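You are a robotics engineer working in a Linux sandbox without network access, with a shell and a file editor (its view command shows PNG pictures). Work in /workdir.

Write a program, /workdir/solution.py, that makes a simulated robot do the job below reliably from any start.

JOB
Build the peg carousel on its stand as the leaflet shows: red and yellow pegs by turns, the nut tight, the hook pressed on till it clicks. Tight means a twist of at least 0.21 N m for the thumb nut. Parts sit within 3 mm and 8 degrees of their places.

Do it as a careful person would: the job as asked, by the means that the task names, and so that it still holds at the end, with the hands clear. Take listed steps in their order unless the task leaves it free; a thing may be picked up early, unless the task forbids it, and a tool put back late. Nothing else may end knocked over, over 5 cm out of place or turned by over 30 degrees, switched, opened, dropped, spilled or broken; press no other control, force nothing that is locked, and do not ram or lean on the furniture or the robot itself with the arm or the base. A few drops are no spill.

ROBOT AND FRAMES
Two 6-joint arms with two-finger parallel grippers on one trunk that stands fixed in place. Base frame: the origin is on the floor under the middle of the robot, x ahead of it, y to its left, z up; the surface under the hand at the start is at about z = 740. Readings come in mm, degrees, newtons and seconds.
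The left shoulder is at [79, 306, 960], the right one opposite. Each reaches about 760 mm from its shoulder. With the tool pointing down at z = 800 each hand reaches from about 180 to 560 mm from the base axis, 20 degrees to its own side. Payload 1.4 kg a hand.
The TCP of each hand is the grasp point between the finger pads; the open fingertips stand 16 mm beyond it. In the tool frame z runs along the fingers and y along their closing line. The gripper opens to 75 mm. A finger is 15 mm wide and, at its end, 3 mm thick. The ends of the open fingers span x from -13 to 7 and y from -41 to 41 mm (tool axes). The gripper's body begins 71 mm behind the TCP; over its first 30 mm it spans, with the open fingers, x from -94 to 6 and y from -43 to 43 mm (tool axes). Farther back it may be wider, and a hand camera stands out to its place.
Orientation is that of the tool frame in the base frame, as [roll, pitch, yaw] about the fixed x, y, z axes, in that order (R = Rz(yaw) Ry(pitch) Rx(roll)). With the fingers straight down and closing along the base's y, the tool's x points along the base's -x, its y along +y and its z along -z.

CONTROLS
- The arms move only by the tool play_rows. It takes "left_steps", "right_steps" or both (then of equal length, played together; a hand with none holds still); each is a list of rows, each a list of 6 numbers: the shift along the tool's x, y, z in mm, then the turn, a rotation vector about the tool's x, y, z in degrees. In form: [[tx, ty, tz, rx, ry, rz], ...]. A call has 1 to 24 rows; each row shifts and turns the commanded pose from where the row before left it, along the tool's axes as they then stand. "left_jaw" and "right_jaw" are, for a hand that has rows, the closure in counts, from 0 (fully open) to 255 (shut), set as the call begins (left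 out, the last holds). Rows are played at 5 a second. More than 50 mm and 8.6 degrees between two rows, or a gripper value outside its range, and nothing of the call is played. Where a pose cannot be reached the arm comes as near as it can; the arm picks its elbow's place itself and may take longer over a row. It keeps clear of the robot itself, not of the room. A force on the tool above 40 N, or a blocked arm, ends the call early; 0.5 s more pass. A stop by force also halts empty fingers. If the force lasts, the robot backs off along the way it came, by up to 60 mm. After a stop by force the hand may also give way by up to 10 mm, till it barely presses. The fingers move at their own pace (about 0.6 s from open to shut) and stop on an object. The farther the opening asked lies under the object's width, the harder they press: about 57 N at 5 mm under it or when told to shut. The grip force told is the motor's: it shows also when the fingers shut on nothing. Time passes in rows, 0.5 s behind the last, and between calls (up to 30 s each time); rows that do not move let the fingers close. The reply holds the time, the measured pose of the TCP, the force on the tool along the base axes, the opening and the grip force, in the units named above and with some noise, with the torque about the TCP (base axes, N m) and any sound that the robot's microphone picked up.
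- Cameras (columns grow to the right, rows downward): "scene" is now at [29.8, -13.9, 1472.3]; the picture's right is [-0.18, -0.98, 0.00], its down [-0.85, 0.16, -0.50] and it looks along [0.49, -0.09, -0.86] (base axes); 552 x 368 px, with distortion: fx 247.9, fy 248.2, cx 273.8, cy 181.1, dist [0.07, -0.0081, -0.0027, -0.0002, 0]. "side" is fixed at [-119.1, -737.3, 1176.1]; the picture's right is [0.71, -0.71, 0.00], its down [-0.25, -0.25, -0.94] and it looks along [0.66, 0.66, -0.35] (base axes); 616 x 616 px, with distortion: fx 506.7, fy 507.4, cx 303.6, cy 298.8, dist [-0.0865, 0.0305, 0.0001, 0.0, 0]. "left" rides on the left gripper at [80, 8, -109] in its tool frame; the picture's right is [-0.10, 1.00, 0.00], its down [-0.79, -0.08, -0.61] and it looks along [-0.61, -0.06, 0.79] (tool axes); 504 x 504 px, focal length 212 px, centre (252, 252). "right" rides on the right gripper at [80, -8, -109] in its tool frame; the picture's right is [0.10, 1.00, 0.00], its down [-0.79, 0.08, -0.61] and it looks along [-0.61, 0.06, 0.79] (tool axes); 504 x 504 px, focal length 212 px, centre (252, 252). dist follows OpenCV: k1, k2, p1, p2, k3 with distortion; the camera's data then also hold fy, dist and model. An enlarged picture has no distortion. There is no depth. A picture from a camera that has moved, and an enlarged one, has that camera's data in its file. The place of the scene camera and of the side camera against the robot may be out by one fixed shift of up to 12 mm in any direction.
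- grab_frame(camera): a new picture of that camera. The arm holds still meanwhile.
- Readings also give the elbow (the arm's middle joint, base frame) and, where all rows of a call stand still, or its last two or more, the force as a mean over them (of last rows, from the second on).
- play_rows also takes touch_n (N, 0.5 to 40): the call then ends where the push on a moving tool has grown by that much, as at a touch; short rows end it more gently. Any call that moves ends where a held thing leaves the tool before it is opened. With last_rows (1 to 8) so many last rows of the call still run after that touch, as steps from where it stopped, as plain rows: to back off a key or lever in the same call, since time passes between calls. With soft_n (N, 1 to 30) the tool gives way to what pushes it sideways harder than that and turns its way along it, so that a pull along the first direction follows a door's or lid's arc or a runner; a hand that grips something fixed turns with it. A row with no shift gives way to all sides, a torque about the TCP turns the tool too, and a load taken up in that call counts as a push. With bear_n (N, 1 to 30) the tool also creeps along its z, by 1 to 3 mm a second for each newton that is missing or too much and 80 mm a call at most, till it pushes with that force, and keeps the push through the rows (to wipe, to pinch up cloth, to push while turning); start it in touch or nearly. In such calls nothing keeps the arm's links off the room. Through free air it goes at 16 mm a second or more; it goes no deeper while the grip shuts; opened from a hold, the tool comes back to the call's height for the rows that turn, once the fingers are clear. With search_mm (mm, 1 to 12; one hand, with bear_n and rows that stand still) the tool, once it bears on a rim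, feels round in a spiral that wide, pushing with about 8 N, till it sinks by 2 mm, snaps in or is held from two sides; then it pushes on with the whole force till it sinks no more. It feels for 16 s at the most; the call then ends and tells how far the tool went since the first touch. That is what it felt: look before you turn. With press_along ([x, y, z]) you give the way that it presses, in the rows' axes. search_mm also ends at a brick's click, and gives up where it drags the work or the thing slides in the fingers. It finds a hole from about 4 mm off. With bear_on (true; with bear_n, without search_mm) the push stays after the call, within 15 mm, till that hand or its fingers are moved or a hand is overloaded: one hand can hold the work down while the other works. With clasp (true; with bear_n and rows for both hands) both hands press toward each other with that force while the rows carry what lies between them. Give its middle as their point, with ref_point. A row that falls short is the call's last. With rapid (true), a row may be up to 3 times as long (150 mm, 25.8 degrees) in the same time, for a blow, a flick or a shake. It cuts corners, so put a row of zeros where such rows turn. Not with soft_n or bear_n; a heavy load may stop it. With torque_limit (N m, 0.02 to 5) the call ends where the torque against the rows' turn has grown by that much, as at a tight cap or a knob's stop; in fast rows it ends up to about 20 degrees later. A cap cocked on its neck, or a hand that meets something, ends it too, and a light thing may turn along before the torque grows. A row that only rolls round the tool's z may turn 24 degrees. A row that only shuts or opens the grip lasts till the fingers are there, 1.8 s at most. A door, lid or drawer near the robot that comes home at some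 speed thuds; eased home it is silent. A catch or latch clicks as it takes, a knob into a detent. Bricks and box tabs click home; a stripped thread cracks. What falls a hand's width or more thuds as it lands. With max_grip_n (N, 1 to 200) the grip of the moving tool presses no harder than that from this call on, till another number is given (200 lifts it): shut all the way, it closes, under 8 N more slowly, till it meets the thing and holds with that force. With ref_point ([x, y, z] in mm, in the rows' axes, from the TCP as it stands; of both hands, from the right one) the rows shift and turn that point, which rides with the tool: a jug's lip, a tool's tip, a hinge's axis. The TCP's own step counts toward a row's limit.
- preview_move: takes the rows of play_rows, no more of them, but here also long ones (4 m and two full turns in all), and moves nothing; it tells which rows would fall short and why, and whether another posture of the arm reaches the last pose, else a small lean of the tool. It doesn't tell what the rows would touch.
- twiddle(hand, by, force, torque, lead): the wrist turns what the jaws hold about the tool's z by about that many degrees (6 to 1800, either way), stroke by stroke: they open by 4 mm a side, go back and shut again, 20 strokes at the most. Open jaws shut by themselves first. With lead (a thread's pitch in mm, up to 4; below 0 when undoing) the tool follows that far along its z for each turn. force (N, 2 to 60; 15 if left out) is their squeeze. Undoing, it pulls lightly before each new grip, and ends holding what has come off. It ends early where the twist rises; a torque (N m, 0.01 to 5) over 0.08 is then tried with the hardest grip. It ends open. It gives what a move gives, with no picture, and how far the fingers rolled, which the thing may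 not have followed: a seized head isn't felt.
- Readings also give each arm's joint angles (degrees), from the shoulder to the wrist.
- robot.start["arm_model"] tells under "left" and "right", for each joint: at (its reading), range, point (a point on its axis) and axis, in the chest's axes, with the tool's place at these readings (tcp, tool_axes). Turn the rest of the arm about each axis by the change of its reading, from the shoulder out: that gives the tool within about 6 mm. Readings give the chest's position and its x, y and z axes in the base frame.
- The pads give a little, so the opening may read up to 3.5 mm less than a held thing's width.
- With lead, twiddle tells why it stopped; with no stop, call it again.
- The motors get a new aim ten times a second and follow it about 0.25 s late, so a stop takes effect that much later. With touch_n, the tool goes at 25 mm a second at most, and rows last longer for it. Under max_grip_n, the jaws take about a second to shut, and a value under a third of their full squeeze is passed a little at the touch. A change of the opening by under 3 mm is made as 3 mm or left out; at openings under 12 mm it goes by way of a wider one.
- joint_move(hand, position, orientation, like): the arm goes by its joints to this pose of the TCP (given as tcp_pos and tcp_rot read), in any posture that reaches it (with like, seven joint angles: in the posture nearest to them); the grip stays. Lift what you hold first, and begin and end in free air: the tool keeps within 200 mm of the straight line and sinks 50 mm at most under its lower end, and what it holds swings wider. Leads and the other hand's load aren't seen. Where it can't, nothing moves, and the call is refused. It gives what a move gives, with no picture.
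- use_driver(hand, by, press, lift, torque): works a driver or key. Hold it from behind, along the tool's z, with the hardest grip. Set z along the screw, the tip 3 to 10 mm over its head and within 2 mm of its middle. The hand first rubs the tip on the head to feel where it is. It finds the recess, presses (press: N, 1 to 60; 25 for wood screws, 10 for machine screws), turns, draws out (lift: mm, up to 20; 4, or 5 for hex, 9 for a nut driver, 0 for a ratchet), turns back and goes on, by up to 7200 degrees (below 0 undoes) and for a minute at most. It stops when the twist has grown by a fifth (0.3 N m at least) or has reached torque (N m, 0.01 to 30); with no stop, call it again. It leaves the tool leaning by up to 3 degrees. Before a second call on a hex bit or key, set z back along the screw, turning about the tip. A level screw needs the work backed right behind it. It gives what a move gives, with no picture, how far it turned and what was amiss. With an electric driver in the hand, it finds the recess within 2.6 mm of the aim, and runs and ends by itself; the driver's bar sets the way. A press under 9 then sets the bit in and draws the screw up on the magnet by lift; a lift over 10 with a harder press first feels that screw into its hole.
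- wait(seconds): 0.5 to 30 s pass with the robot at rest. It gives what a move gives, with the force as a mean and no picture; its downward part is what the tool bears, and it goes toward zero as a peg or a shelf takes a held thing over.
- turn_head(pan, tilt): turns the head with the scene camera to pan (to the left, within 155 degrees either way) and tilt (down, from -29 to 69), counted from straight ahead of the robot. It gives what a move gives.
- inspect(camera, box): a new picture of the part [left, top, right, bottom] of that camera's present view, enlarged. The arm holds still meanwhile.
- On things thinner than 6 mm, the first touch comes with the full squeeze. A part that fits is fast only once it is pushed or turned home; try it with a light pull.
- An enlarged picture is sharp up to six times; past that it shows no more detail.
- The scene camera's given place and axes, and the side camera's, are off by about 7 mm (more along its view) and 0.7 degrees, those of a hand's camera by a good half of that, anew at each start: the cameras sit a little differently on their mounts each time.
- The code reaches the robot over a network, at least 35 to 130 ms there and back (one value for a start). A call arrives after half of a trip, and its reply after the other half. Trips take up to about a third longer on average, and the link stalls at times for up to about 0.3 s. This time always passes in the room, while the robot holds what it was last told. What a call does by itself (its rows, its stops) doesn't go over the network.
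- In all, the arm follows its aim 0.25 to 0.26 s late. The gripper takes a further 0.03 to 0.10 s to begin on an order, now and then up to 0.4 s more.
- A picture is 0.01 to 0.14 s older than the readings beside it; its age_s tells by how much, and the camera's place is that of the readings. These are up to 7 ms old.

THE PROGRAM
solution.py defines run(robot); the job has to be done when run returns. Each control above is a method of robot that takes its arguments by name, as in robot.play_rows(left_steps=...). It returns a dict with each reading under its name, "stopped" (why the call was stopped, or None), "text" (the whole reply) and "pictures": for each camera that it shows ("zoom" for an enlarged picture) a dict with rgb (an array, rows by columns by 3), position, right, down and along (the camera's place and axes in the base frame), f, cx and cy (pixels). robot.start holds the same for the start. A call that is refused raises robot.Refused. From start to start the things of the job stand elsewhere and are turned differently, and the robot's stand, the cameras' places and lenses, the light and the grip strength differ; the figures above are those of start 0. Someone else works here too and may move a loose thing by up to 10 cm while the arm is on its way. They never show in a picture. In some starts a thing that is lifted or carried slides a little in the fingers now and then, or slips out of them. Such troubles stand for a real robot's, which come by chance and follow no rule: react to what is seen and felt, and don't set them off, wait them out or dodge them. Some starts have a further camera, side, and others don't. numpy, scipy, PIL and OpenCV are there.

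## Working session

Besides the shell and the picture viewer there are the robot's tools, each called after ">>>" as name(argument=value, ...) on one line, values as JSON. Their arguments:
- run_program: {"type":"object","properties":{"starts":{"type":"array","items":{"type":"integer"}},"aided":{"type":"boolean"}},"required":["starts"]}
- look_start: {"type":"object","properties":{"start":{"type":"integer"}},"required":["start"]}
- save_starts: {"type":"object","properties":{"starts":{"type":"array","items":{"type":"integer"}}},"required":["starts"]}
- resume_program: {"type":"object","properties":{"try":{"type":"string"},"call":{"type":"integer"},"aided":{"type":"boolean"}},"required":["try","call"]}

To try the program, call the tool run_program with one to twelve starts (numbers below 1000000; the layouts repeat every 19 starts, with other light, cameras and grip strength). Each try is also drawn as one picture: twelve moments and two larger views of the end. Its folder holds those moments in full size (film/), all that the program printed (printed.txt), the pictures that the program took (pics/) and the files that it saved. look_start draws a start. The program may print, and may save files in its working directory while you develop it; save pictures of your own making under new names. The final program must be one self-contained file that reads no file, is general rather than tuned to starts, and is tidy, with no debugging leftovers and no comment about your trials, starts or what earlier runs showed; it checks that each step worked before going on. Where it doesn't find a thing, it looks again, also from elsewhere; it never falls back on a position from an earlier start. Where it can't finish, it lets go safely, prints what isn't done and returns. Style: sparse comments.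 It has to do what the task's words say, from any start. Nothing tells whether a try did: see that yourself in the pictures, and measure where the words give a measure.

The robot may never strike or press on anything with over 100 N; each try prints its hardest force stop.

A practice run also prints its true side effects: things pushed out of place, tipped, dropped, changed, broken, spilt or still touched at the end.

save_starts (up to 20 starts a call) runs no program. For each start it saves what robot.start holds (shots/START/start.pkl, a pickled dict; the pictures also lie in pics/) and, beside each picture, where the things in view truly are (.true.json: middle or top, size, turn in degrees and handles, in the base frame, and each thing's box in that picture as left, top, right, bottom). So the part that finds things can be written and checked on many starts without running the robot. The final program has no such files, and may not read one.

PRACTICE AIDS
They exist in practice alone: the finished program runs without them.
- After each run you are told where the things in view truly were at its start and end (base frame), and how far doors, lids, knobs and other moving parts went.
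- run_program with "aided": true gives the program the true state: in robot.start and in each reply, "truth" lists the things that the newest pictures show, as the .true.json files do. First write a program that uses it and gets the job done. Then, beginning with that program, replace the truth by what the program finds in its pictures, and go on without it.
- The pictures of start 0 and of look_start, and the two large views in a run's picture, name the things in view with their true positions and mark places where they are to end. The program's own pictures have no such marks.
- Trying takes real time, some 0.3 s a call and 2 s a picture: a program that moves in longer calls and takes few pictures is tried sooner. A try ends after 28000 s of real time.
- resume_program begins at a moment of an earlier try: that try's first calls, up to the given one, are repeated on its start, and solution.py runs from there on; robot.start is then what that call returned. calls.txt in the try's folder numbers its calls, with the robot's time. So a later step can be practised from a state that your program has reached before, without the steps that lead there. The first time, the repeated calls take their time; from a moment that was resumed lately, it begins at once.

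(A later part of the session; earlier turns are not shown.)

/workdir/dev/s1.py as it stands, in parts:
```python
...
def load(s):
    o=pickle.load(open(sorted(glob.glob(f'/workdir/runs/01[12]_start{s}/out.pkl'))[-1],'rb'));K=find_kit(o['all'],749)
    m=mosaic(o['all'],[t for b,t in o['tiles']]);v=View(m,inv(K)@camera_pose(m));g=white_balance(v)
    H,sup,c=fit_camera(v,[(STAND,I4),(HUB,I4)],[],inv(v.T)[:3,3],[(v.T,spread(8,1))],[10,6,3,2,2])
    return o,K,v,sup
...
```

```bash
cd /workdir; cat src/c_model.py src/d_vision.py
```

```text
# ---------------------------------------------------------------- the kit (mm)
# Kit frame: on the mat's top under the stud, x toward the leaflet, z up.

TABLE_Z, MAT_X, MAT_Y = -9.0, (-185.9, 141.8), (-387.5, 387.5)
HUB_TOP, STUD_TOP, SOCKET_RADIUS = 61.5, 111.5, 29.0
RACK_X, RACK_Y, RACK_TOP = (-55.0, -125.0), (-355.0, -185.0), 55.7
SPOKES = [30 + 60 * k for k in range(6)]
HEX = 1 / np.cos(np.pi / 6)


def make_stand():
    wood = [lathe([(49.5 * HEX, 36), (49.5 * HEX, 45.5)], 6), lathe([(25, 0), (25, 36)]),
            lathe([(3.55, 0), (3.55, 7.1)], 12, at=(20, -200))]
    for a in SPOKES:
        wood += [lathe([(7, 0), (7, 61)], 20, at=(rot(EZ, a) @ EX * 92)[:2]),
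                 block((44.4, 49.5), (-17, 17), (45.5, 53.5)) @ rot(EZ, a).T]
    wood += [block((-154.5, 115), (y - 4, y + 4), (0, 12.9)) for y in (240.1, 295.1)]
    for x in RACK_X:
        wood += [block((x + s * 6.7, x + s * 11), RACK_Y, (47.3, RACK_TOP)) for s in (-1, 1)]
        wood += [block((x - 10.6, x + 10.6), (y, y + s * 8), (0, 47.3)) for y, s in zip(RACK_Y, (1, -1))]
    return Shape([Solid(p, WOOD) for p in wood], [(rectangle(MAT_X, MAT_Y, 0), MAT)], step=2)


def make_hub():
    sockets = [(rectangle((20.8, 37.2), (-4.2, 4.2), HUB_TOP) @ rot(EZ, a).T, PLAIN) for a in SPOKES]
    stud = lathe([(4.9, HUB_TOP), (4.9, STUD_TOP - 1.3), (3.9, STUD_TOP)])
    return Shape([Solid(lathe([(43 * HEX, 45.5), (43 * HEX, HUB_TOP)], 6), TEAL), Solid(stud, WHITE, crease=60)],
                 sockets, step=1)


def make_arm():
    """x runs from the tab's middle to the eye, z = 0 is the bar's underside."""
    tab = np.r_[block((-7.7, 7.7), (-3.9, 3.9), (-9.6, 0)), rectangle((-6.9, 6.9), (-3.1, 3.1), -10.4)]
    return Shape([Solid(rounded_block((-10, 82.6), (-6, 6), (0, 11.6), 0.8), WHITE, crease=50),
                  Solid(tab, WHITE, crease=50), Solid(block((104.8, 109), (-6, 6), (0, 8)), WHITE),
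                  *(Solid(block((80, 109), (s * 6, s * 10.8), (0, 8)), WHITE) for s in (-1, 1))], step=1)


def make_peg(colour):
    """z = 0 is the head's underside; the legs are wide along x."""
    legs = np.concatenate([rectangle((-a, a), (-b, b), z) for a, b, z in
                           ((8.5, 5, 0), (8.5, 5, -20), (7.5, 5, -40.5), (3.6, 3.6, -50.2))])
    return Shape([Solid(rounded_block((-8.5, 8.5), (-10.5, 10.5), (0, 14), 1.7), colour, crease=50),
                  Solid(legs, colour)], step=1)


def make_cover():
    return Shape([Solid(lathe([(46, 0), (46, 3.2)], 48), TEAL), Solid(lathe([(15, 3.2), (15, 15.3)], 32), TEAL)],
                 [(circle(5.4, 15.3), PLAIN)], step=1)


def make_nut():
    return Shape([Solid(lathe([(14.5, 0), (14.5, 10.7)], 48), BLACK)], [(circle(6.14, 10.7), PLAIN)], step=0.7)


def make_hook():
    a = np.radians(np.linspace(-50, 200, 11))
    path = np.r_[[[0, 22.5], [0, 29.3]], np.c_[19.8 * np.cos(a), 55.1 + 19.8 * np.sin(a)]]
    return Shape([Solid(lathe([(10, 0), (10, 17.5), (5, 22.5)]), TEAL)] + wire(path, 3.65, TEAL), step=1)


STAND, HUB = make_stand(), make_hub()
SHAPES = {'arm': make_arm(), 'red': make_peg(RED), 'yellow': make_peg(YELLOW), 'cover': make_cover(),
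          'nut': make_nut(), 'hook': make_hook()}


# ---------------------------------------------------------------- the gripper (tool frame)

def make_finger(side):
    """One finger with its pad at y = 0."""
    rows = [(16, 6, -6, 0, 3), (-10, 6.5, -29, 0, 9.5), (-28, 7, -46, 1, 16), (-41, 7, -68, 2, 22)]
    pieces = [np.concatenate([rectangle((a, b), (side * c, side * d), z) for z, a, b, c, d in pair])
              for pair in zip(rows, rows[1:])]
    pieces.append(np.r_[rectangle((7, -68), (side * 2, side * 22), -41), block((7, -94), (side * 2, side * 25), (-49, -62))])
    return Shape([Solid(p, DARK) for p in pieces])


FINGERS = {side: make_finger(side) for side in (-1, 1)}
PALM = Shape([Solid(block((-90, 7), (-43, 43), (-86, -59)), DARK),
              Solid(lathe([(29, -200), (29, -86)], 12, at=(-44, 0)), DARK)])


def gripper_bodies(T, width):
    return [(PALM, T)] + [(FINGERS[s], T @ pose(None, [0, s * width / 2, 0])) for s in (-1, 1)]


def nominal_mount(hand):
    """The hand camera's pose in the tool frame."""
    s = 1 if hand == 'left' else -1
    along = unit([-80, -8 * s, 103.6])
    right = unit(np.cross(EZ, along)) * -1
    return pose(np.c_[right, np.cross(along, right), along], [80, 8 * s, -109])


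# ---------------------------------------------------------------- pictures and edge fitting

def ramp(x, zero, one):
    return np.clip((x - zero) / (one - zero), 0, 1)


def camera_pose(picture):
    u, _, vt = np.linalg.svd(np.c_[picture['right'], picture['down'], picture['along']])
    return pose(u @ vt, picture['position'])


class View:
    """A picture without distortion, with its camera's pose T in the kit frame."""

    def __init__(self, picture, T, gains=(1, 1, 1), blind=()):
        self.rgb, self.f, self.T, self.blind = picture['rgb'], picture['f'], T, list(blind)
        self.c = np.array([picture['cx'], picture['cy']]) - 0.5
        self.h, self.w = self.rgb.shape[:2]
        self.image = cv2.GaussianBlur(self.rgb.astype(np.float32), (0, 0), 0.7)
        self.balance(gains)

    def balance(self, gains):
        self.gains, self.maps = np.asarray(gains, np.float32), {}

    def project(self, C):
        return self.f * C[..., :2] / np.maximum(C[..., 2:], 1.0) + self.c

    def pixel(self, P):
        return self.project(apply(inv(self.T), P))

    def inside(self, uv, margin=3):
        return (uv > margin).all(-1) & (uv[..., 0] < self.w - 1 - margin) & (uv[..., 1] < self.h - 1 - margin)

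    def ray(self, uv):
        d = (np.asarray(uv, float) - self.c) / self.f
        return np.concatenate([d, np.ones(d.shape[:-1] + (1,))], -1) @ self.T[:3, :3].T

    def on_plane(self, uv, z):
        d = self.ray(uv)
        return self.T[:3, 3] + d * ((z - self.T[2, 3]) / np.minimum(d[..., 2:], -1e-3))

    def mat_colours(self):
        """The colours at a grid of places on the mat that no hand hides."""
        P = np.array([[x, y, 0] for x in np.linspace(*MAT_X, 42)[2:-2] for y in np.linspace(*MAT_Y, 90)[2:-2]])
        C = apply(inv(self.T), P)
        C = C[(C[:, 2] > 30) & self.inside(self.project(C))]
        C = C[~self.blocked(C)]
        u, v = np.round(self.project(C)).astype(int).T
        return self.image[v, u]

    def blocked(self, C, grow=1.5):
        """Which points (camera frame) the things that ride with the camera hide."""
        hidden = np.zeros(len(C), bool)
        for shape, M in self.blind:
            Mi = inv(M)
            hidden |= shape.hides(apply(Mi, C), Mi[:3, 3], grow)
        return hidden

    def share(self, colour):
        """How much each pixel looks like a material, from 0 to 1."""
        if 'hsv' not in self.maps:
            clipped = ramp(self.image.min(2, keepdims=True), 215, 250)
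            hsv = cv2.cvtColor(self.image * (self.gains + (1 - self.gains) * clipped), cv2.COLOR_RGB2HSV)
            mat = self.mat_colours()
            level = np.median(mat.mean(1)) if len(mat) > 12 else 115.0
            self.maps['hsv'] = hsv[..., 0], hsv[..., 1], hsv[..., 2], level
        if colour not in self.maps:
            h, s, v, level = self.maps['hsv']
            neutral = ramp(s, 0.24, 0.14)
            self.maps[colour] = {
                TEAL: lambda: ramp(np.abs(h - 182), 38, 26) * ramp(s, 0.2, 0.42),
                RED: lambda: ramp(np.abs(wrap(h)), 17, 11) * ramp(s, 0.3, 0.5),
                YELLOW: lambda: ramp(h, 42, 46) * ramp(h, 78, 68) * ramp(s + ramp(v, 225, 255) * 0.2, 0.38, 0.52),
                WOOD: lambda: ramp(h, 14, 22) * ramp(h, 52, 44) * ramp(s + ramp(v, 225, 255) * 0.1, 0.2, 0.3),
                WHITE: lambda: ramp(s - ramp(v, 1.6 * level, 2 * level) * 0.03, 0.135, 0.085)
                * ramp(v, min(1.15 * level, 200), min(1.45 * level, 230)),
                BLACK: lambda: ramp(s, 0.45, 0.3) * ramp(v, 0.92 * level, 0.68 * level),
                DARK: lambda: ramp(s, 0.45, 0.3) * ramp(v, 1.1 * level, 0.8 * level),
                MAT: lambda: neutral * ramp(v, 1.5 * level, 1.25 * level),
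                PLAIN: lambda: np.ones_like(v),
            }[colour]().astype(np.float32)
        return self.maps[colour]


def sample(image, uv):
    uv = uv.astype(np.float32)
    return cv2.remap(image, uv[..., 0], uv[..., 1], cv2.INTER_LINEAR, borderMode=cv2.BORDER_REPLICATE)


def visible_edges(view, shape, T, others=(), most=500):
    """Indices of the shape's edge points that the view should show, and which of them are on its outline."""
    M = inv(view.T) @ T
    eye = inv(M)[:3, 3]
    ray = unit(eye - shape.P)
    a, b = (ray * shape.n1).sum(1), (ray * shape.n2).sum(1)
    rim = (a * b < 0) | (shape.flat & (shape.colour == MAT))
    C = apply(M, shape.P)
    k = np.flatnonzero(((a * b < 0) | (shape.sharp & (a > 0.08) & (b > 0.08))) & (C[:, 2] > 25)
                       & view.inside(view.project(C)))
    seen = np.minimum(shape.spacing[k] * view.f / C[k, 2] * np.linalg.norm(np.cross(ray[k], shape.tangent[k]), axis=1), 6)
    k = k[np.diff(np.floor(np.cumsum(seen) / max(2.0, seen.sum() / (1.4 * most))), prepend=0) > 0]
    k = k[~shape.hides(shape.P[k], eye, -0.05)]
    k = k[~view.blocked(C[k])]
    for other, To in others:
        N = inv(To) @ T
        P, e = apply(N, shape.P[k]), apply(N, eye)
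        if len(k) and near_segment(other.centre, P.mean(0), e) < other.radius + np.ptp(P, axis=0).max():
            k = k[~other.hides(P, e, 0.0 if other in (STAND, HUB) else 0.3)]
    return k, rim[k]


def near_segment(p, a, b):
    t = np.clip((p - a) @ (b - a) / max((b - a) @ (b - a), 1e-9), 0, 1)
    return np.linalg.norm(a + t * (b - a) - p)


class Matches:
    """For edge points of a shape, the likeliest picture edges across them."""

    def __init__(self, view, shape, T, seen, reach):
        k, self.rim = seen
        self.view, self.P, self.reach = view, shape.P[k], reach
        self.empty = len(k) < 4
        if self.empty:
            return
        M = inv(view.T) @ T
        self.uv = view.project(apply(M, self.P))
        t = unit(view.project(apply(M, self.P + 0.1 * shape.tangent[k])) - self.uv)
        n = np.c_[-t[:, 1], t[:, 0]]
        out = view.project(apply(M, self.P + 0.1 * shape.outward[k])) - self.uv
        self.n = n * np.where((out * n).sum(1) < 0, -1, 1)[:, None]
        step = max(0.5, reach / 16)
        pad = int(np.ceil(2.5 / step))
        s = np.arange(-round(reach / step) - pad, round(reach / step) + pad + 1) * step
        line = self.uv[:, None] + self.n[:, None] * s[:, None]
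        profile = sum(sample(view.image, line + o * t[:, None]) for o in (-1.5, 0, 1.5)) / 3
        w = max(1, round(1 / step))
        slope = np.linalg.norm(np.roll(profile, -w, 1) - np.roll(profile, w, 1), axis=2) / 2
        like = np.ones_like(slope)
        for colour in np.unique(shape.colour[k]):
            rows = shape.colour[k] == colour
            like[rows] = sample(view.share(colour), line[rows])
        inner, outer = np.roll(like, pad, 1), np.roll(like, -pad, 1)
        fits = np.where(self.rim[:, None], (0.12 + 0.88 * inner) * (1 - 0.55 * outer), 0.7 * (0.1 + 0.9 * inner * outer))
        before, after = np.roll(slope, 1, 1), np.roll(slope, -1, 1)
        strength = fits * ramp(slope, 2.5, 12) * (0.6 + 0.4 * ramp(slope, 12, 45)) * ((slope >= before) & (slope > after))
        strength[:, :pad] = strength[:, -pad:] = 0
        place = s + step * np.clip(0.5 * (before - after) / np.minimum(before - 2 * slope + after, -1e-6), -1, 1)
        best = np.argsort(-strength * np.exp(-0.5 * (s / reach) ** 2), axis=1)[:, :3]
        self.offsets, self.strengths = np.take_along_axis(place, best, 1), np.take_along_axis(strength, best, 1)

    def residuals(self, M, scale):
        """Points in the camera frame, their pixel gradients, residuals and weights for the camera-from-shape pose M."""
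        C = apply(M, self.P)
        d = self.offsets - ((self.view.project(C) - self.uv) * self.n).sum(1)[:, None]
        w = self.strengths / (1 + (d / scale) ** 2) ** 2
        best = w.argmax(1)[:, None]
        g = self.view.f * self.n / C[:, 2:]
        g = np.c_[g, -(g * C[:, :2]).sum(1) / C[:, 2]]
        return C, g, np.take_along_axis(d, best, 1)[:, 0], np.take_along_axis(w, best, 1)[:, 0]

    def support(self, M, scale=1.5):
        """The share of outline points that have a fitting edge close by."""
        if self.empty or not self.rim.any():
            return 0.0
        return float(np.minimum(self.residuals(M, scale)[3][self.rim] / 0.4, 1).mean())


def spread(shift, turn):
    """Information matrix of independent errors in place (mm) and turn (degrees)."""
    return np.diag(1 / np.r_[np.broadcast_to(shift, 3), np.broadcast_to(turn, 3)].astype(float) ** 2)


def nudged(T, x, pivot):
    return shifted(turned(T, from_vec(x)[:3, :3], pivot), x[:3])


def offset_from(T, T0, point):
    """Shift of a point of T and turn, against T0, in the outer frame's axes."""
    return np.r_[apply(T, point) - apply(T0, point), to_vec(T @ inv(T0))[3:]]


def solve_pose(groups, T, point, priors, scales, edge_error):
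    """Gauss-Newton on a pose T. groups(T) yields matches, their camera-from-shape pose, the camera's pose and a sign."""
    H = np.eye(6) * 1e-6
    for scale in scales:
        pivot = apply(T, point)
        H, b = np.eye(6) * 1e-6, np.zeros(6)
        for T0, info in priors:
            H, b = H + info, b - info @ offset_from(T, T0, point)
        for m, M, camera, sign in groups(T):
            if m.empty:
                continue
            C, g, d, w = m.residuals(M, scale)
            g = sign * g @ camera[:3, :3].T
            J = np.c_[g, np.radians(np.cross(apply(camera, C) - pivot, g))]
            w = w / (edge_error * max(scale, 0.8)) ** 2
            H, b = H + J.T @ (J * w[:, None]), b + J.T @ (w * d)
        T = nudged(T, np.linalg.solve(H, b), pivot)
    return T, H


def scales_for(reach):
    return np.maximum(np.array([0.8, 0.6, 0.4, 0.3, 0.25]) * reach, 0.7)


def fit_body(views, shape, T, priors, reaches, others=()):
    """Fit a shape's pose to views. Returns the pose, its information matrix and the edge support."""
    for reach in reaches:
        found = [Matches(v, shape, T, visible_edges(v, shape, T, others, 300), reach) for v in views]
        T, H = solve_pose(lambda X: [(m, inv(m.view.T) @ X, m.view.T, 1) for m in found],
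                          T, shape.centre, priors, scales_for(reach), 3.0)
    found = [m for m in found if not m.empty]
    support = np.average([m.support(inv(m.view.T) @ T) for m in found], weights=[len(m.P) for m in found]) if found else 0.0
    return T, H, support


def fit_camera(view, bodies, others, point, priors, reaches):
    """Fit a view's camera pose to bodies of known pose. Returns its information matrix and the edge support."""
    for reach in reaches:
        found = [(Matches(view, s, T, visible_edges(view, s, T, [b for b in bodies if b[0] is not s] + list(others),
                                                    700 if s is STAND else 250), reach), T) for s, T in bodies]
        view.T, H = solve_pose(lambda X: [(m, inv(X) @ T, X, -1) for m, T in found],
                               view.T, point, priors, scales_for(reach), 3.0)
    found = [(m, T) for m, T in found if not m.empty]
    if not found:
        return H, 0.0, 0
    counts = [m.rim.sum() + 1e-6 for m, _ in found]
    return H, np.average([m.support(inv(view.T) @ T) for m, T in found], weights=counts), int(sum(counts))


def silhouette(view, shape, T, origin=(0, 0), size=None, scale=1.0):
    """The shape's mask in a window of the view."""
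    mask = np.zeros(size or (view.h, view.w), np.uint8)
    M = inv(view.T) @ T
    for s in shape.solids:
        C = apply(M, s.points)
        if C[:, 2].min() > 5:
            uv = (view.project(C) + 0.5 - origin) * scale - 0.5
            cv2.fillConvexPoly(mask, cv2.convexHull(np.round(np.clip(uv, -4000, 4000) * 8).astype(np.int32)), 1, shift=3)
    return mask
```

```bash
cd /workdir; cat src/e_arm.py src/f_find.py
```

```text
# ---------------------------------------------------------------- one arm: calibration and motion

DEAD_BAND = np.array([0.28, 0.95, 0.5, 0.45, 0.44, 0.42])
LEAST_STEP = np.array([0.02, 0.04, 0.04, 0.05, 0.05, 0.1])
LOCAL_ERROR = np.array([1.0, 1.0, 1.0, 0.3, 0.3, 0.3])


class Calibration:
    """A Kalman filter on the joints' zeros, a shift of the base and an error that is local to a posture."""

    def __init__(self, hand):
        self.hand, self.last = hand, None
        self.x = np.zeros(15)
        self.P = np.diag(np.r_[0.8, 1.2, 1.2, 2.2, 2.0, 2.2, 6, 6, 6, LOCAL_ERROR] ** 2)
        # The readings are best in the middle of the work space, so the shift goes with the zeros.
        middle = np.array([0, 25, 85, 65, 0, 0.0])
        link = np.eye(15)
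        link[6:9, :6] = -self.jacobian(middle, np.eye(4))[:3, :6]
        self.P = link @ self.P @ link.T

    def tool(self, q, kit, x=None):
        x = self.x if x is None else x
        T = fk(self.hand, q + x[:6])
        T = pose(from_vec(x[9:])[:3, :3] @ T[..., :3, :3], T[..., :3, 3] + x[6:9] + x[9:12])
        return inv(kit) @ T

    def joints(self, T, kit):
        T, x = kit @ T, self.x
        return ik(self.hand, pose(from_vec(x[9:])[:3, :3].T @ T[..., :3, :3], T[..., :3, 3] - x[6:9] - x[9:12]), x[:6])

    def jacobian(self, q, kit):
        T = self.tool(q, kit)
        return np.array([offset_from(self.tool(q, kit, self.x + d), T, np.zeros(3)) for d in np.eye(15) * 0.01]).T * 100

    def expect(self, q, kit):
        """The covariance of the tool's pose at a posture."""
        if self.last is not None:
            keep = np.r_[np.ones(9), np.full(6, np.exp(-np.abs(q - self.last) @ [8, 8, 6, 4, 3, 2] / 250))]
            self.x = self.x * keep
            self.P = self.P * np.outer(keep, keep) + np.diag((1 - keep ** 2) * np.r_[np.zeros(9), LOCAL_ERROR ** 2])
        self.P = self.P + np.diag(np.r_[np.zeros(9), 0.15 * LOCAL_ERROR] ** 2)
        self.last = q
        J = self.jacobian(q, kit)
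        return J @ self.P @ J.T

    def learn(self, q, kit, T, info):
        """Take in a tool pose that was fitted with the expected covariance as its prior."""
        J = self.jacobian(q, kit)
        S = J @ self.P @ J.T
        gain = self.P @ J.T @ np.linalg.inv(S)
        for _ in range(2):
            self.x = self.x + gain @ offset_from(T, self.tool(q, kit), np.zeros(3))
        self.P = self.P - gain @ (S - np.linalg.inv(info)) @ gain.T


class Arm:
    """Poses are true ones in the kit frame; q and aim are as the robot reads and commands them."""

    def __init__(self, rig, hand):
        self.rig, self.hand, self.cal = rig, hand, Calibration(hand)
        self.read(rig.reply)
        self.aim = read_pose(rig.reply, hand)
        self.mount = inv(self.aim) @ camera_pose(rig.reply['pictures'][hand])
        self.lag = np.array([-DEAD_BAND, DEAD_BAND])
        self.held, self.grip, self.gains = None, None, np.ones(3)

    def read(self, reply):
        self.q = ik(self.hand, read_pose(reply, self.hand))[0]
        self.width = reply[self.hand + '_width']
        self.force = np.array(reply[self.hand + '_contact_force'])

    def tool(self, q=None):
        return self.cal.tool(self.q if q is None else q, self.rig.kit)

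    def joints(self, T):
        return self.cal.joints(T, self.rig.kit)

    def play(self, aims, **options):
        """Play joint aims as rows. Returns why the robot stopped, if it did."""
        rows = []
        for T in fk(self.hand, np.array(aims)):
            v = to_vec(inv(self.aim) @ T)
            count = int(max(np.linalg.norm(v[:3]) / 48, np.linalg.norm(v[3:]) / 8.3)) + 1
            for X in blend(self.aim, T, np.arange(1, count + 1) / count):
                v = to_vec(inv(self.aim) @ X)
                rows.append([round(float(a), 1) for a in v[:3]] + [round(float(a), 2) for a in v[3:]])
                self.aim = self.aim @ from_vec(rows[-1])
        for first in range(0, len(rows), 24):
            stopped = self.rig.call('play_rows', **{self.hand + '_steps': rows[first:first + 24]}, **options)['stopped']
            if stopped:
                self.aim = fk(self.hand, self.q)
                return stopped

    def follow(self, path, trust=1.0, **options):
        """Go along joint positions, with each joint's aim ahead by its friction."""
        start, ahead = self.q, ik(self.hand, self.aim)[0] - self.q
        at, aims = start.copy(), []
        way = np.zeros(6)
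        moving = np.abs(np.array(path) - start).max(0) > LEAST_STEP
        for q in path:
            step = moving & (np.abs(q - at) > LEAST_STEP)
            way, at = np.where(step, np.sign(q - at), way), np.where(step, q, at)
            lag = np.where(way > 0, self.lag[1], self.lag[0])
            taut = ahead / lag > 0.6
            aims.append(np.where(way == 0, start + 0.6 * ahead,
                                 q + np.where(taut & (np.abs(q - start) < 0.5), ahead, trust * lag)))
        stopped = self.play(aims, **options)
        if not stopped and not options:
            seen = ik(self.hand, self.aim)[0] - self.q
            for side, sign in enumerate((-1, 1)):
                moved = (way == sign) & ((self.q - start) * sign > 0.15)
                new = sign * np.clip(sign * seen, 0.4 * DEAD_BAND, 1.6 * DEAD_BAND)
                self.lag[side] += np.where(moved, 0.3 * (new - self.lag[side]), 0)
        return stopped

    def line(self, T, step=6.0, **options):
        """Go straight to a pose."""
        now = self.tool()
        far, turn = gap(now, T)
        count = int(max(far / step, turn / step * 2)) + 1
        return self.follow(self.joints(blend(now, T, np.arange(1, count + 1) / count))[0], **options)

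    def settle(self, T, point=(0, 0, 0), near=(0.5, 0.5, 0.7), lean=0.8, tries=8):
        """Bring a point of the tool to where it is at pose T. Returns the error left, in tolerances."""
        scale = np.r_[near, lean, lean, lean]
        for n in range(tries + 1):
            error = offset_from(T, self.tool(), point) / scale
            if np.abs(error).max() < 1 or n == tries:
                return np.abs(error).max()
            J = np.array([offset_from(self.tool(self.q + d), self.tool(), point) for d in np.eye(6) * 0.01]).T * 100
            J = J / scale[:, None]
            turn = np.linalg.solve(J.T @ J + np.eye(6) * 0.5, J.T @ error)
            if self.follow([self.q + turn], trust=0.8):
                return np.inf

    def jaw(self, opening, force=200):
        counts = int(np.clip(round(255 * (1 - opening / 75)), 0, 255))
        return self.rig.call('play_rows', **{self.hand + '_steps': [[0] * 6], self.hand + '_jaw': counts}, max_grip_n=force)


class Rig:
    """The robot, with its latest readings."""

    def __init__(self, robot):
        self.robot, self.reply, self.kit = robot, robot.start, np.eye(4)
        self.arms = {hand: Arm(self, hand) for hand in HANDS}

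    def call(self, name, **arguments):
        self.reply = getattr(self.robot, name)(**arguments)
        if 'left_tcp_pos' in self.reply:
            for arm in self.arms.values():
                arm.read(self.reply)
        return self.reply

    def picture(self, camera, box=None):
        if box is None:
            return self.call('grab_frame', camera=camera)['pictures'][camera]
        return self.call('inspect', camera=camera, box=[int(v) for v in box])['pictures']['zoom']


# ---------------------------------------------------------------- finding things in pictures

ORIGIN, STILL = np.zeros(3), np.eye(4)
WORK_X, WORK_Y = (-215.0, 300.0), (-530.0, 530.0)
COLOURS = {'arm': WHITE, 'red': RED, 'yellow': YELLOW, 'cover': TEAL, 'nut': BLACK, 'hook': TEAL}
COUNTS = {'arm': 6, 'red': 3, 'yellow': 3, 'cover': 1, 'hook': 1, 'nut': 1}


def resting(kind, R):
    """The pose in which a part turned by R has its middle over the origin and touches z = 0."""
    shape = SHAPES[kind]
    return pose(R, [*-(R @ shape.centre)[:2], -(shape.corners @ R[2]).min()])


def rest_poses(kind):
    """The ways in which a part lies on a flat top, each with the turn after which it looks the same."""
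    peg = [(np.eye(3), 180), (rot(EY, 90), 360), (rot(EX, 83.5), 360), (rot(EX, 180), 180)]
    ways = {'arm': [(rot(EY, 5.3), 360), (rot(EY, 2.7) @ rot(EX, 90) @ rot(EZ, 0), 360), (rot(EY, 2.7) @ rot(EX, -90), 360),
                    (rot(EX, 180), 360)],
            'red': peg, 'yellow': peg, 'cover': [(np.eye(3), 0), (rot(EX, 180), 0)], 'nut': [(np.eye(3), 0), (rot(EX, 90), 180)],
            'hook': [(np.eye(3), 360), (rot(EY, 96), 360), (rot(EY, -96), 360)]}[kind]
    if kind == 'arm':
        ways[1:3] = [(rot(EY, -2.7) @ rot(EX, s), 360) for s in (90, -90)]
    return [(resting(kind, R), period) for R, period in ways]


RESTS = {kind: rest_poses(kind) for kind in SHAPES}


def white_balance(view):
    mat = view.mat_colours()
    if len(mat) > 12:
        grey = np.median(mat, 0)
        view.balance(grey.mean() / grey)
    return view.gains


def blobs(mask, least):
    count, labels, stats, _ = cv2.connectedComponentsWithStats(mask.astype(np.uint8))
    return [(labels == n, stats[n]) for n in np.argsort(-stats[:, 4]) if n and stats[n, 4] >= least]


def disc(radius):
    return cv2.getStructuringElement(cv2.MORPH_ELLIPSE, (2 * int(radius) + 1,) * 2)


def find_kit(picture, top):
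    """The kit's pose in the base frame from a wide picture, or None. top is the likely height of the mat."""
    camera = camera_pose(picture)
    view = View(picture, camera)
    grey = view.image[(view.image.min(2) > 60) & (view.image.max(2) < 240)].mean(0)
    view.balance((grey.mean() / grey) ** 0.6)
    places = []
    for mask, _ in blobs(cv2.morphologyEx(view.share(TEAL), cv2.MORPH_CLOSE, disc(2)) > 0.4, 60):
        P = view.on_plane(np.argwhere(mask)[:, ::-1], top + HUB_TOP - 4)
        if np.hypot(*P.mean(0)[:2]) < 1000:
            places.append((np.abs(P.std(0)[:2] - 23).sum(), P.mean(0)))
    for yaw in sorted(range(-176, 180, 8), key=abs):
        for _, place in sorted(places, key=lambda p: p[0])[:4]:
            view = View(picture, inv(pose(rot(EZ, yaw), [*place[:2], top])) @ camera)
            white_balance(view)
            centre = inv(view.T)[:3, 3]
            _, support, count = fit_camera(view, [(STAND, STILL), (HUB, STILL)], [], centre,
                                           [(view.T, spread(8, [0.7, 0.7, 6]))], [8, 5, 3, 2])
            if support > 0.5 and count > 150:
                kit = camera @ inv(view.T)
                return pose(rot(EZ, np.degrees(np.arctan2(kit[1, 0], kit[0, 0]))), kit[:3, 3])


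def mosaic(wide, tiles, f=1000.0):
    """Enlarged pictures joined into one, with the exposure of the wide picture."""
    spans = [(np.array([[0, 0], t['rgb'].shape[1::-1]]) - [t['cx'], t['cy']]) / t['f'] * f for t in tiles]
    low = np.min(spans, (0, 1))
    size = tuple(int(v) for v in np.max(spans, (0, 1)) - low)

    def laid(picture, image):
        s = f / picture['f']
        shift = (0.5 - np.array([picture['cx'], picture['cy']])) * s - low - 0.5
        return cv2.warpAffine(image, np.c_[np.eye(2) * s, shift], size).astype(np.float32)

    rough = laid(wide, wide['rgb'])
    total, weight = rough * 1e-4, np.full(rough.shape[:2], 1e-4, np.float32)
    for tile in tiles:
        rows, columns = (np.minimum(np.arange(n), np.arange(n)[::-1]) for n in tile['rgb'].shape[:2])
        share = laid(tile, ramp(np.minimum.outer(rows, columns), 1, 26).astype(np.float32))
        image = laid(tile, tile['rgb'])
        a, b = rough[::3, ::3][share[::3, ::3] > 0.5], image[::3, ::3][share[::3, ::3] > 0.5]
        plain = (b.max(1) < 235) & (a.min(1) > 30)
        total += image * np.median(a[plain] / np.maximum(b[plain], 1), 0) * share[..., None]
        weight += share
    return dict(wide, rgb=total / weight[..., None], f=f, cx=-low[0], cy=-low[1])


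def outline_on_table(view, mask):
    return view.on_plane(cv2.convexHull(cv2.findNonZero(mask.astype(np.uint8)))[:, 0], TABLE_Z)


def area_mask(view, x, y, z):
    return silhouette(view, Shape([Solid(block(x, y, z), PLAIN)], step=100), STILL) > 0


def find_clutter(view):
    """The leaflet and other large things on the table as rough solids, and the pixels that they cover."""
    px = view.f / np.linalg.norm(view.T[:3, 3])
    table = area_mask(view, (WORK_X[0] + 15, 450), (-590, 590), (TABLE_Z, TABLE_Z + 1))
    table &= ~area_mask(view, MAT_X, MAT_Y, (TABLE_Z, 0))
    plain = np.median(view.image[table], 0)
    tint = np.linalg.norm(unit(view.image) - unit(plain), axis=2)
    card = cv2.morphologyEx(((view.share(WHITE) > 0.5) & table).astype(np.uint8), cv2.MORPH_CLOSE, disc(3 * px))
    for contour in cv2.findContours(card, cv2.RETR_EXTERNAL, cv2.CHAIN_APPROX_SIMPLE)[0]:
        cv2.drawContours(card, [contour], -1, 1, -1)
    solids, covered = [], np.zeros_like(card)

    def cover(mask):
        cv2.fillConvexPoly(covered, cv2.convexHull(cv2.findNonZero(mask.astype(np.uint8))), 1)

    for mask, _ in blobs(cv2.morphologyEx(card, cv2.MORPH_OPEN, np.ones((int(28 * px),) * 2, np.uint8)), 5000 * px * px):
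        P = outline_on_table(view, mask)
        sides = np.roll(P, -1, 0) - P
        n = np.argmax(np.linalg.norm(sides, axis=1) * ((P + sides / 2)[:, 0] < P[:, 0].mean()))
        along = unit(sides[n])
        back = np.cross(along, EZ) * np.sign(along[1])
        reach = (P[np.abs((P - P[n]) @ back) < 25] - P[n]) @ along
        solids.append(Solid([P[n] + along * a + back * b + EZ * z for a in (reach.min() - 4, reach.max() + 4)
                             for b, z in ((-5, 0), (150, 0), (150, 270), (55, 270))], PLAIN))
        cover(mask)
    other = ((tint > 0.13) & (view.share(TEAL) < 0.1) & table & (covered == 0)).astype(np.uint8)
    other = cv2.morphologyEx(cv2.morphologyEx(other, cv2.MORPH_CLOSE, disc(3 * px)), cv2.MORPH_OPEN, disc(16 * px))
    for mask, _ in blobs(other, 3000 * px * px):
        P = outline_on_table(view, mask)
        solids.append(Solid(np.r_[P, P.mean(0) + 0.85 * (P - P.mean(0)) + 110 * EZ], PLAIN))
        cover(mask)
    return solids, cv2.dilate(covered, disc(3 * px)) > 0
```

```bash
cd /workdir; cat dev/lib.py dev/xp.py dev/exp6.py dev/s1.py dev/mk.sh
```

```text
import glob,pickle,sys,json,os
for _f in sorted(glob.glob('/workdir/src/[a-y]_*.py')): exec(compile(open(_f).read(),_f,'exec'))
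sys.path.insert(0,'/workdir/dev')
from mont import mont
np.set_printoptions(precision=2,suppress=True,linewidth=170)
I4=np.eye(4)
def draw(v,items,up=1,col=(255,0,255),others=()):
    im=cv2.resize(v.rgb[...,::-1].copy(),None,fx=up,fy=up,interpolation=cv2.INTER_CUBIC)
    for sh,T in items:
        k,_=visible_edges(v,sh,T,others,900)
        for p in v.pixel(apply(T,sh.P[k])): cv2.circle(im,tuple(np.int32(np.round(((p+.5)*up-.5)*16))),10,col,-1,cv2.LINE_AA,4)
    return im
def pics(run):
    L=pickle.load(open(f'/workdir/runs/{run}/log.pkl','rb'));out=[];last=L[0][2]
    for n,(name,k,r) in enumerate(L):
        if 'left_tcp_pos' in r: last=r
        if name in('inspect','grab_frame'): out.append((n,name,k['camera'],list(r['pictures'].values())[0],last))
    return out,L[0][2]
import pickle
np.set_printoptions(precision=2,suppress=True,linewidth=160)
class X:
    def __init__(s,robot):
        s.r=robot;s.log=[('start',{},robot.start)];s.last=robot.start;s.f=open('out.txt','w')
    def p(s,*a): print(*a,file=s.f,flush=True)
    def call(s,name,**k):
        try: r=getattr(s.r,name)(**k)
        except s.r.Refused as e:
            s.p('REFUSED',name,k,e);return None
        s.log.append((name,k,r))
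        if 'left_tcp_pos' in r: s.last=r
        return r
    def go(s,h,T):
        q,m=ik(h,T)
        if m<0: s.p('unreachable',h,T[:3,3],q,m);return None
        return s.call('joint_move',hand=h,position=T[:3,3].tolist(),orientation=Rotation.from_matrix(T[:3,:3]).as_euler('xyz',degrees=True).tolist(),like=joints_told(h,q))
    def jaw(s,h,c):
        return s.call('play_rows',**{h+'_steps':[[0]*6]*3,h+'_jaw':c})
    def zoom(s,cam,P,half,ref=None):
        if cam in HANDS:
            T=read_pose(s.last,cam);y=1 if cam=='left' else -1
            c=apply(T,[80,8*y,-109]);M=T[:3,:3]@np.array([[-.097*y,.995,0],[-.787,-.077*y,-.612],[-.61,-.06*y,.79]]).T;f=211.9;cx=cy=252;W=H=504
        else:
            p=ref or s.r.start['pictures'][cam];c=p['position'];M=np.c_[p['right'],p['down'],p['along']];f=p['f'];cx=p['cx'];cy=p['cy'];H,W=p['rgb'].shape[:2]
        v=M.T@(np.array(P)-c);u=f*v[0]/v[2]+cx;w=f*v[1]/v[2]+cy;r=half*f/v[2]
        box=[int(max(0,u-r)),int(max(0,w-r*H/W)),int(min(W,u+r)),int(min(H,w+r*H/W))]
        return s.call('inspect',camera=cam,box=box)
    def done(s): pickle.dump(s.log,open('log.pkl','wb'))
DOWN=np.diag([-1.,1,-1])
def tool(az,tilt,roll=0): return rot(EZ,az)@rot(EY,-tilt)@DOWN@rot(EZ,roll)
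def run(robot):
    rig=Rig(robot);out={'start':robot.start,'tiles':[],'fing':[],'wide':[]}
    def go(a,goal): a.follow([a.q+(goal-a.q)*t for t in np.linspace(0,1,17)[1:]])
    for h,a in rig.arms.items(): go(a,np.array([(1 if h=='left' else -1)*95,-10,105,80,0,0.]))
    out['head']=rig.call('turn_head',pan=0,tilt=57)
    out['all']=p=rig.picture('scene',[0,0,552,368]);out['truth']=rig.reply.get('truth')
    hub=np.array([t['centre'] for t in out['truth']+robot.start['truth'] if 'carousel hub' in t['name']][0]);out['hub']=hub
    v=View(p,camera_pose(p));uv=v.pixel(block((-220,290),(-520,520),(740,830))+[hub[0],hub[1],0])
    lo,hi=np.maximum(uv.min(0),0),np.minimum(uv.max(0),[552,368]);n=np.ceil((hi-lo-[120,80])/[105,66]).astype(int)+1
    for x in np.linspace(lo[0],hi[0]-120,n[0]):
        for y in np.linspace(lo[1],hi[1]-80,n[1]):
            out['tiles'].append(([int(x),int(y)],rig.picture('scene',[x,y,int(x)+120,int(y)+80])))
    for h,a in rig.arms.items():
        s=1 if h=='left' else -1;q0=a.q
        spot=np.array([hub[0]-70,hub[1]+s*510,740]);d=spot-ARM_BASE[h];az=np.degrees(np.arctan2(d[1],d[0]))
        R=tool(az,-5);go(a,ik(h,pose(R,spot-(R@a.mount[:3,2])*190))[0])
        for w in (75,30):
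            a.jaw(w);out['fing'].append((h,rig.reply,rig.picture(h,[172,172,332,332])))
        a.jaw(75)
        for az,t,roll,p in ((-s*25,10,0,[-130,s*60,160]),(-s*40,15,s*60,[-60,s*170,130]),(0,5,-s*50,[-110,s*150,130])):
            q,m=ik(h,pose(tool(az,t,roll),hub+p))
            if m>0: go(a,q);out['wide'].append((h,rig.reply,rig.picture(h)))
        go(a,q0)
    pickle.dump(out,open('out.pkl','wb'))
exec(open('/workdir/dev/lib.py').read())
def load(s):
    o=pickle.load(open(sorted(glob.glob(f'/workdir/runs/01[12]_start{s}/out.pkl'))[-1],'rb'));K=find_kit(o['all'],749)
    m=mosaic(o['all'],[t for b,t in o['tiles']]);v=View(m,inv(K)@camera_pose(m));g=white_balance(v)
    H,sup,c=fit_camera(v,[(STAND,I4),(HUB,I4)],[],inv(v.T)[:3,3],[(v.T,spread(8,1))],[10,6,3,2,2])
    return o,K,v,sup
if __name__=='__main__':
  ims=[]
  for s in (0,1,2,4,5,7,8,10):
    t=time.time();o,K,v,sup=load(s);t1=time.time();sol,cov=find_clutter(v)
    print(s,K[:3,3]-[*o['hub'][:2],749],to_vec(K)[5].round(2),v.gains,'%.2f'%sup,np.median(v.mat_colours()),'%.1f %.1f'%(t1-t,time.time()-t1),[(a.low[:2].round(),a.high[:2].round()) for a in sol])
    im=np.dstack([v.share(TEAL)+v.share(WHITE)+.6*v.share(BLACK),v.share(TEAL)+v.share(YELLOW)+v.share(WHITE)+.25*v.share(WOOD),v.share(RED)+v.share(YELLOW)+v.share(WHITE)+.4*v.share(WOOD)])
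    im[cov]*=.3;im[cov]+=.2
    ims.append(np.clip(im*255,0,255).astype(np.uint8))
  mont(ims,2,'pics/m.png',800)
#!/bin/bash
# mk.sh exp.py : build solution.py from src + experiment
cd /workdir; cat src/[a-y]_*.py dev/xp.py $1 > solution.py; python3 -m py_compile solution.py
```

View /workdir/start0/pics/000_scene.png

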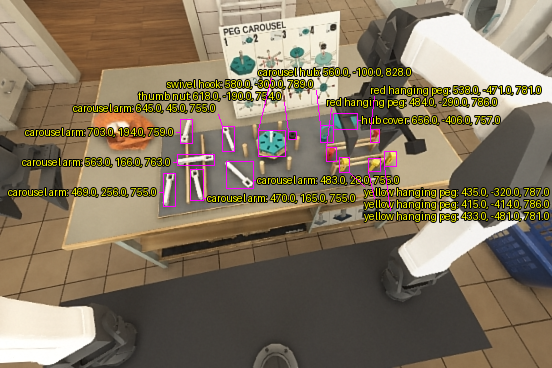

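```bash
cd /workdir; cat dev/mont.py; ls runs; ls shots/0 shots/0/pics; python3 -c "
import json
for t in json.load(open('shots/0/pics/000_scene.true.json')) if 0 else []: print(t)
"; ls shots/0/pics/*.true.json; python3 - <<'E'
import json,glob
f=glob.glob('/workdir/shots/0/**/*scene*.true.json',recursive=True)[0]
d=json.load(open(f))
for t in (d if isinstance(d,list) else d['things']): print(str(t)[:260])
E
```

```text
import sys,cv2,numpy as np
def mont(ims,cols,out,size=None,labels=None):
    if size: ims=[cv2.resize(i,(int(i.shape[1]*size/max(i.shape[:2])),int(i.shape[0]*size/max(i.shape[:2]))),interpolation=cv2.INTER_AREA if size<max(i.shape[:2]) else cv2.INTER_CUBIC) for i in ims]
    h=max(i.shape[0] for i in ims);w=max(i.shape[1] for i in ims);rows=-(-len(ims)//cols)
    W=np.zeros((rows*h,cols*w,3),np.uint8)
    for k,i in enumerate(ims):
        W[k//cols*h:k//cols*h+i.shape[0],k%cols*w:k%cols*w+i.shape[1]]=i
        if labels: cv2.putText(W,str(labels[k]),(k%cols*w+3,k//cols*h+14),0,.5,(0,255,255),1)
    cv2.imwrite(out,W)
if __name__=='__main__':
    import glob
    d=sys.argv[1];cols=int(sys.argv[2]);size=int(sys.argv[3])
    fs=[sorted(glob.glob(f'{d}/pics/{int(n):03d}_*.png'))[0] for n in sys.argv[4:]]
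    mont([cv2.imread(f) for f in fs],cols,'/workdir/pics/m.png',size or None,[f.split('/')[-1][:-4] for f in fs])
002_start0
003_start0
004_start1
005_start0
005_start1
006_start0
006_start1
006_start4
007_start0
007_start1
008_start0
009_start0
010_start17
011_start0
011_start1
011_start10
011_start11
011_start2
011_start3
011_start4
011_start5
011_start6
011_start7
011_start8
011_start9
shots/0:
pics
start.pkl

shots/0/pics:
000_left.json
000_left.png
000_left.true.json
000_right.json
000_right.png
000_right.true.json
000_scene.json
000_scene.png
000_scene.true.json
000_side.json
000_side.png
000_side.true.json
shots/0/pics/000_left.true.json
shots/0/pics/000_right.true.json
shots/0/pics/000_scene.true.json
shots/0/pics/000_side.true.json
{'name': 'carousel arm', 'centre': [470.0, 165.0, 755.0], 'size': [119.0, 22.0, 22.0], 'yaw': 10.0, 'tilt': 6, 'foot_top_z': [738.0, 773.0], 'box': [190, 169, 203, 200]}
{'name': 'carousel arm', 'centre': [483.0, 28.0, 755.0], 'size': [119.0, 22.0, 22.0], 'yaw': -145.0, 'tilt': 6, 'foot_top_z': [738.0, 773.0], 'box': [226, 161, 253, 188]}
{'name': 'carousel arm', 'centre': [469.0, 256.0, 755.0], 'size': [119.0, 22.0, 22.0], 'yaw': -5.0, 'tilt': 6, 'foot_top_z': [738.0, 773.0], 'box': [163, 173, 175, 206]}
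{'name': 'carousel arm', 'centre': [563.0, 166.0, 763.0], 'size': [119.0, 22.0, 22.0], 'yaw': -90.0, 'tilt': 0, 'foot_top_z': [752.0, 774.0], 'box': [177, 154, 214, 165]}
{'name': 'carousel arm', 'centre': [645.0, 45.0, 755.0], 'size': [119.0, 22.0, 22.0], 'yaw': 10.0, 'tilt': 6, 'foot_top_z': [738.0, 773.0], 'box': [222, 126, 234, 151]}
{'name': 'carousel arm', 'centre': [703.0, 194.0, 759.0], 'size': [119.0, 22.0, 22.0], 'yaw': 171.0, 'tilt': 8, 'foot_top_z': [739.0, 779.0], 'box': [180, 119, 192, 143]}
{'name': 'hub cover', 'centre': [656.0, -406.0, 757.0], 'size': [92.0, 92.0, 16.0], 'yaw': 117.0, 'tilt': 0, 'foot_top_z': [749.0, 765.0], 'box': [333, 113, 357, 129]}
{'name': 'red hanging peg', 'centre': [484.0, -290.0, 786.0], 'size': [17.0, 21.0, 64.0], 'yaw': 47.0, 'tilt': 3, 'foot_top_z': [754.0, 819.0], 'box': [326, 147, 336, 161]}
{'name': 'red hanging peg', 'centre': [505.0, -370.0, 787.0], 'size': [17.0, 21.0, 64.0], 'yaw': -90.0, 'tilt': 0, 'foot_top_z': [755.0, 819.0]}
{'name': 'red hanging peg', 'centre': [538.0, -471.0, 781.0], 'size': [17.0, 21.0, 64.0], 'yaw': 113.0, 'tilt': 0, 'foot_top_z': [749.0, 813.0], 'box': [370, 129, 379, 142]}
{'name': 'yellow hanging peg', 'centre': [435.0, -320.0, 787.0], 'size': [17.0, 21.0, 64.0], 'yaw': -90.0, 'tilt': 0, 'foot_top_z': [755.0, 819.0], 'box': [339, 157, 349, 172]}
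{'name': 'yellow hanging peg', 'centre': [415.0, -414.0, 786.0], 'size': [17.0, 21.0, 64.0], 'yaw': -43.0, 'tilt': 5, 'foot_top_z': [753.0, 819.0], 'box': [368, 158, 380, 171]}
{'name': 'yellow hanging peg', 'centre': [433.0, -481.0, 781.0], 'size': [17.0, 21.0, 64.0], 'yaw': -95.0, 'tilt': 0, 'foot_top_z': [749.0, 813.0], 'box': [384, 151, 396, 166]}
{'name': 'thumb nut', 'centre': [618.0, -190.0, 754.0], 'size': [29.0, 29.0, 11.0], 'yaw': 139.0, 'tilt': 0, 'foot_top_z': [749.0, 760.0], 'box': [288, 131, 296, 139]}
{'name': 'swivel hook', 'centre': [580.0, -300.0, 789.0], 'size': [49.0, 20.0, 80.0], 'yaw': -90.0, 'tilt': 0, 'foot_top_z': [749.0, 829.0], 'box': [320, 125, 333, 142]}
{'name': 'carousel hub', 'centre': [560.0, -100.0, 828.0], 'size': [86.0, 99.0, 66.0], 'yaw': -90.0, 'tilt': 0, 'foot_top_z': [795.0, 861.0], 'box': [258, 130, 285, 156]}
```

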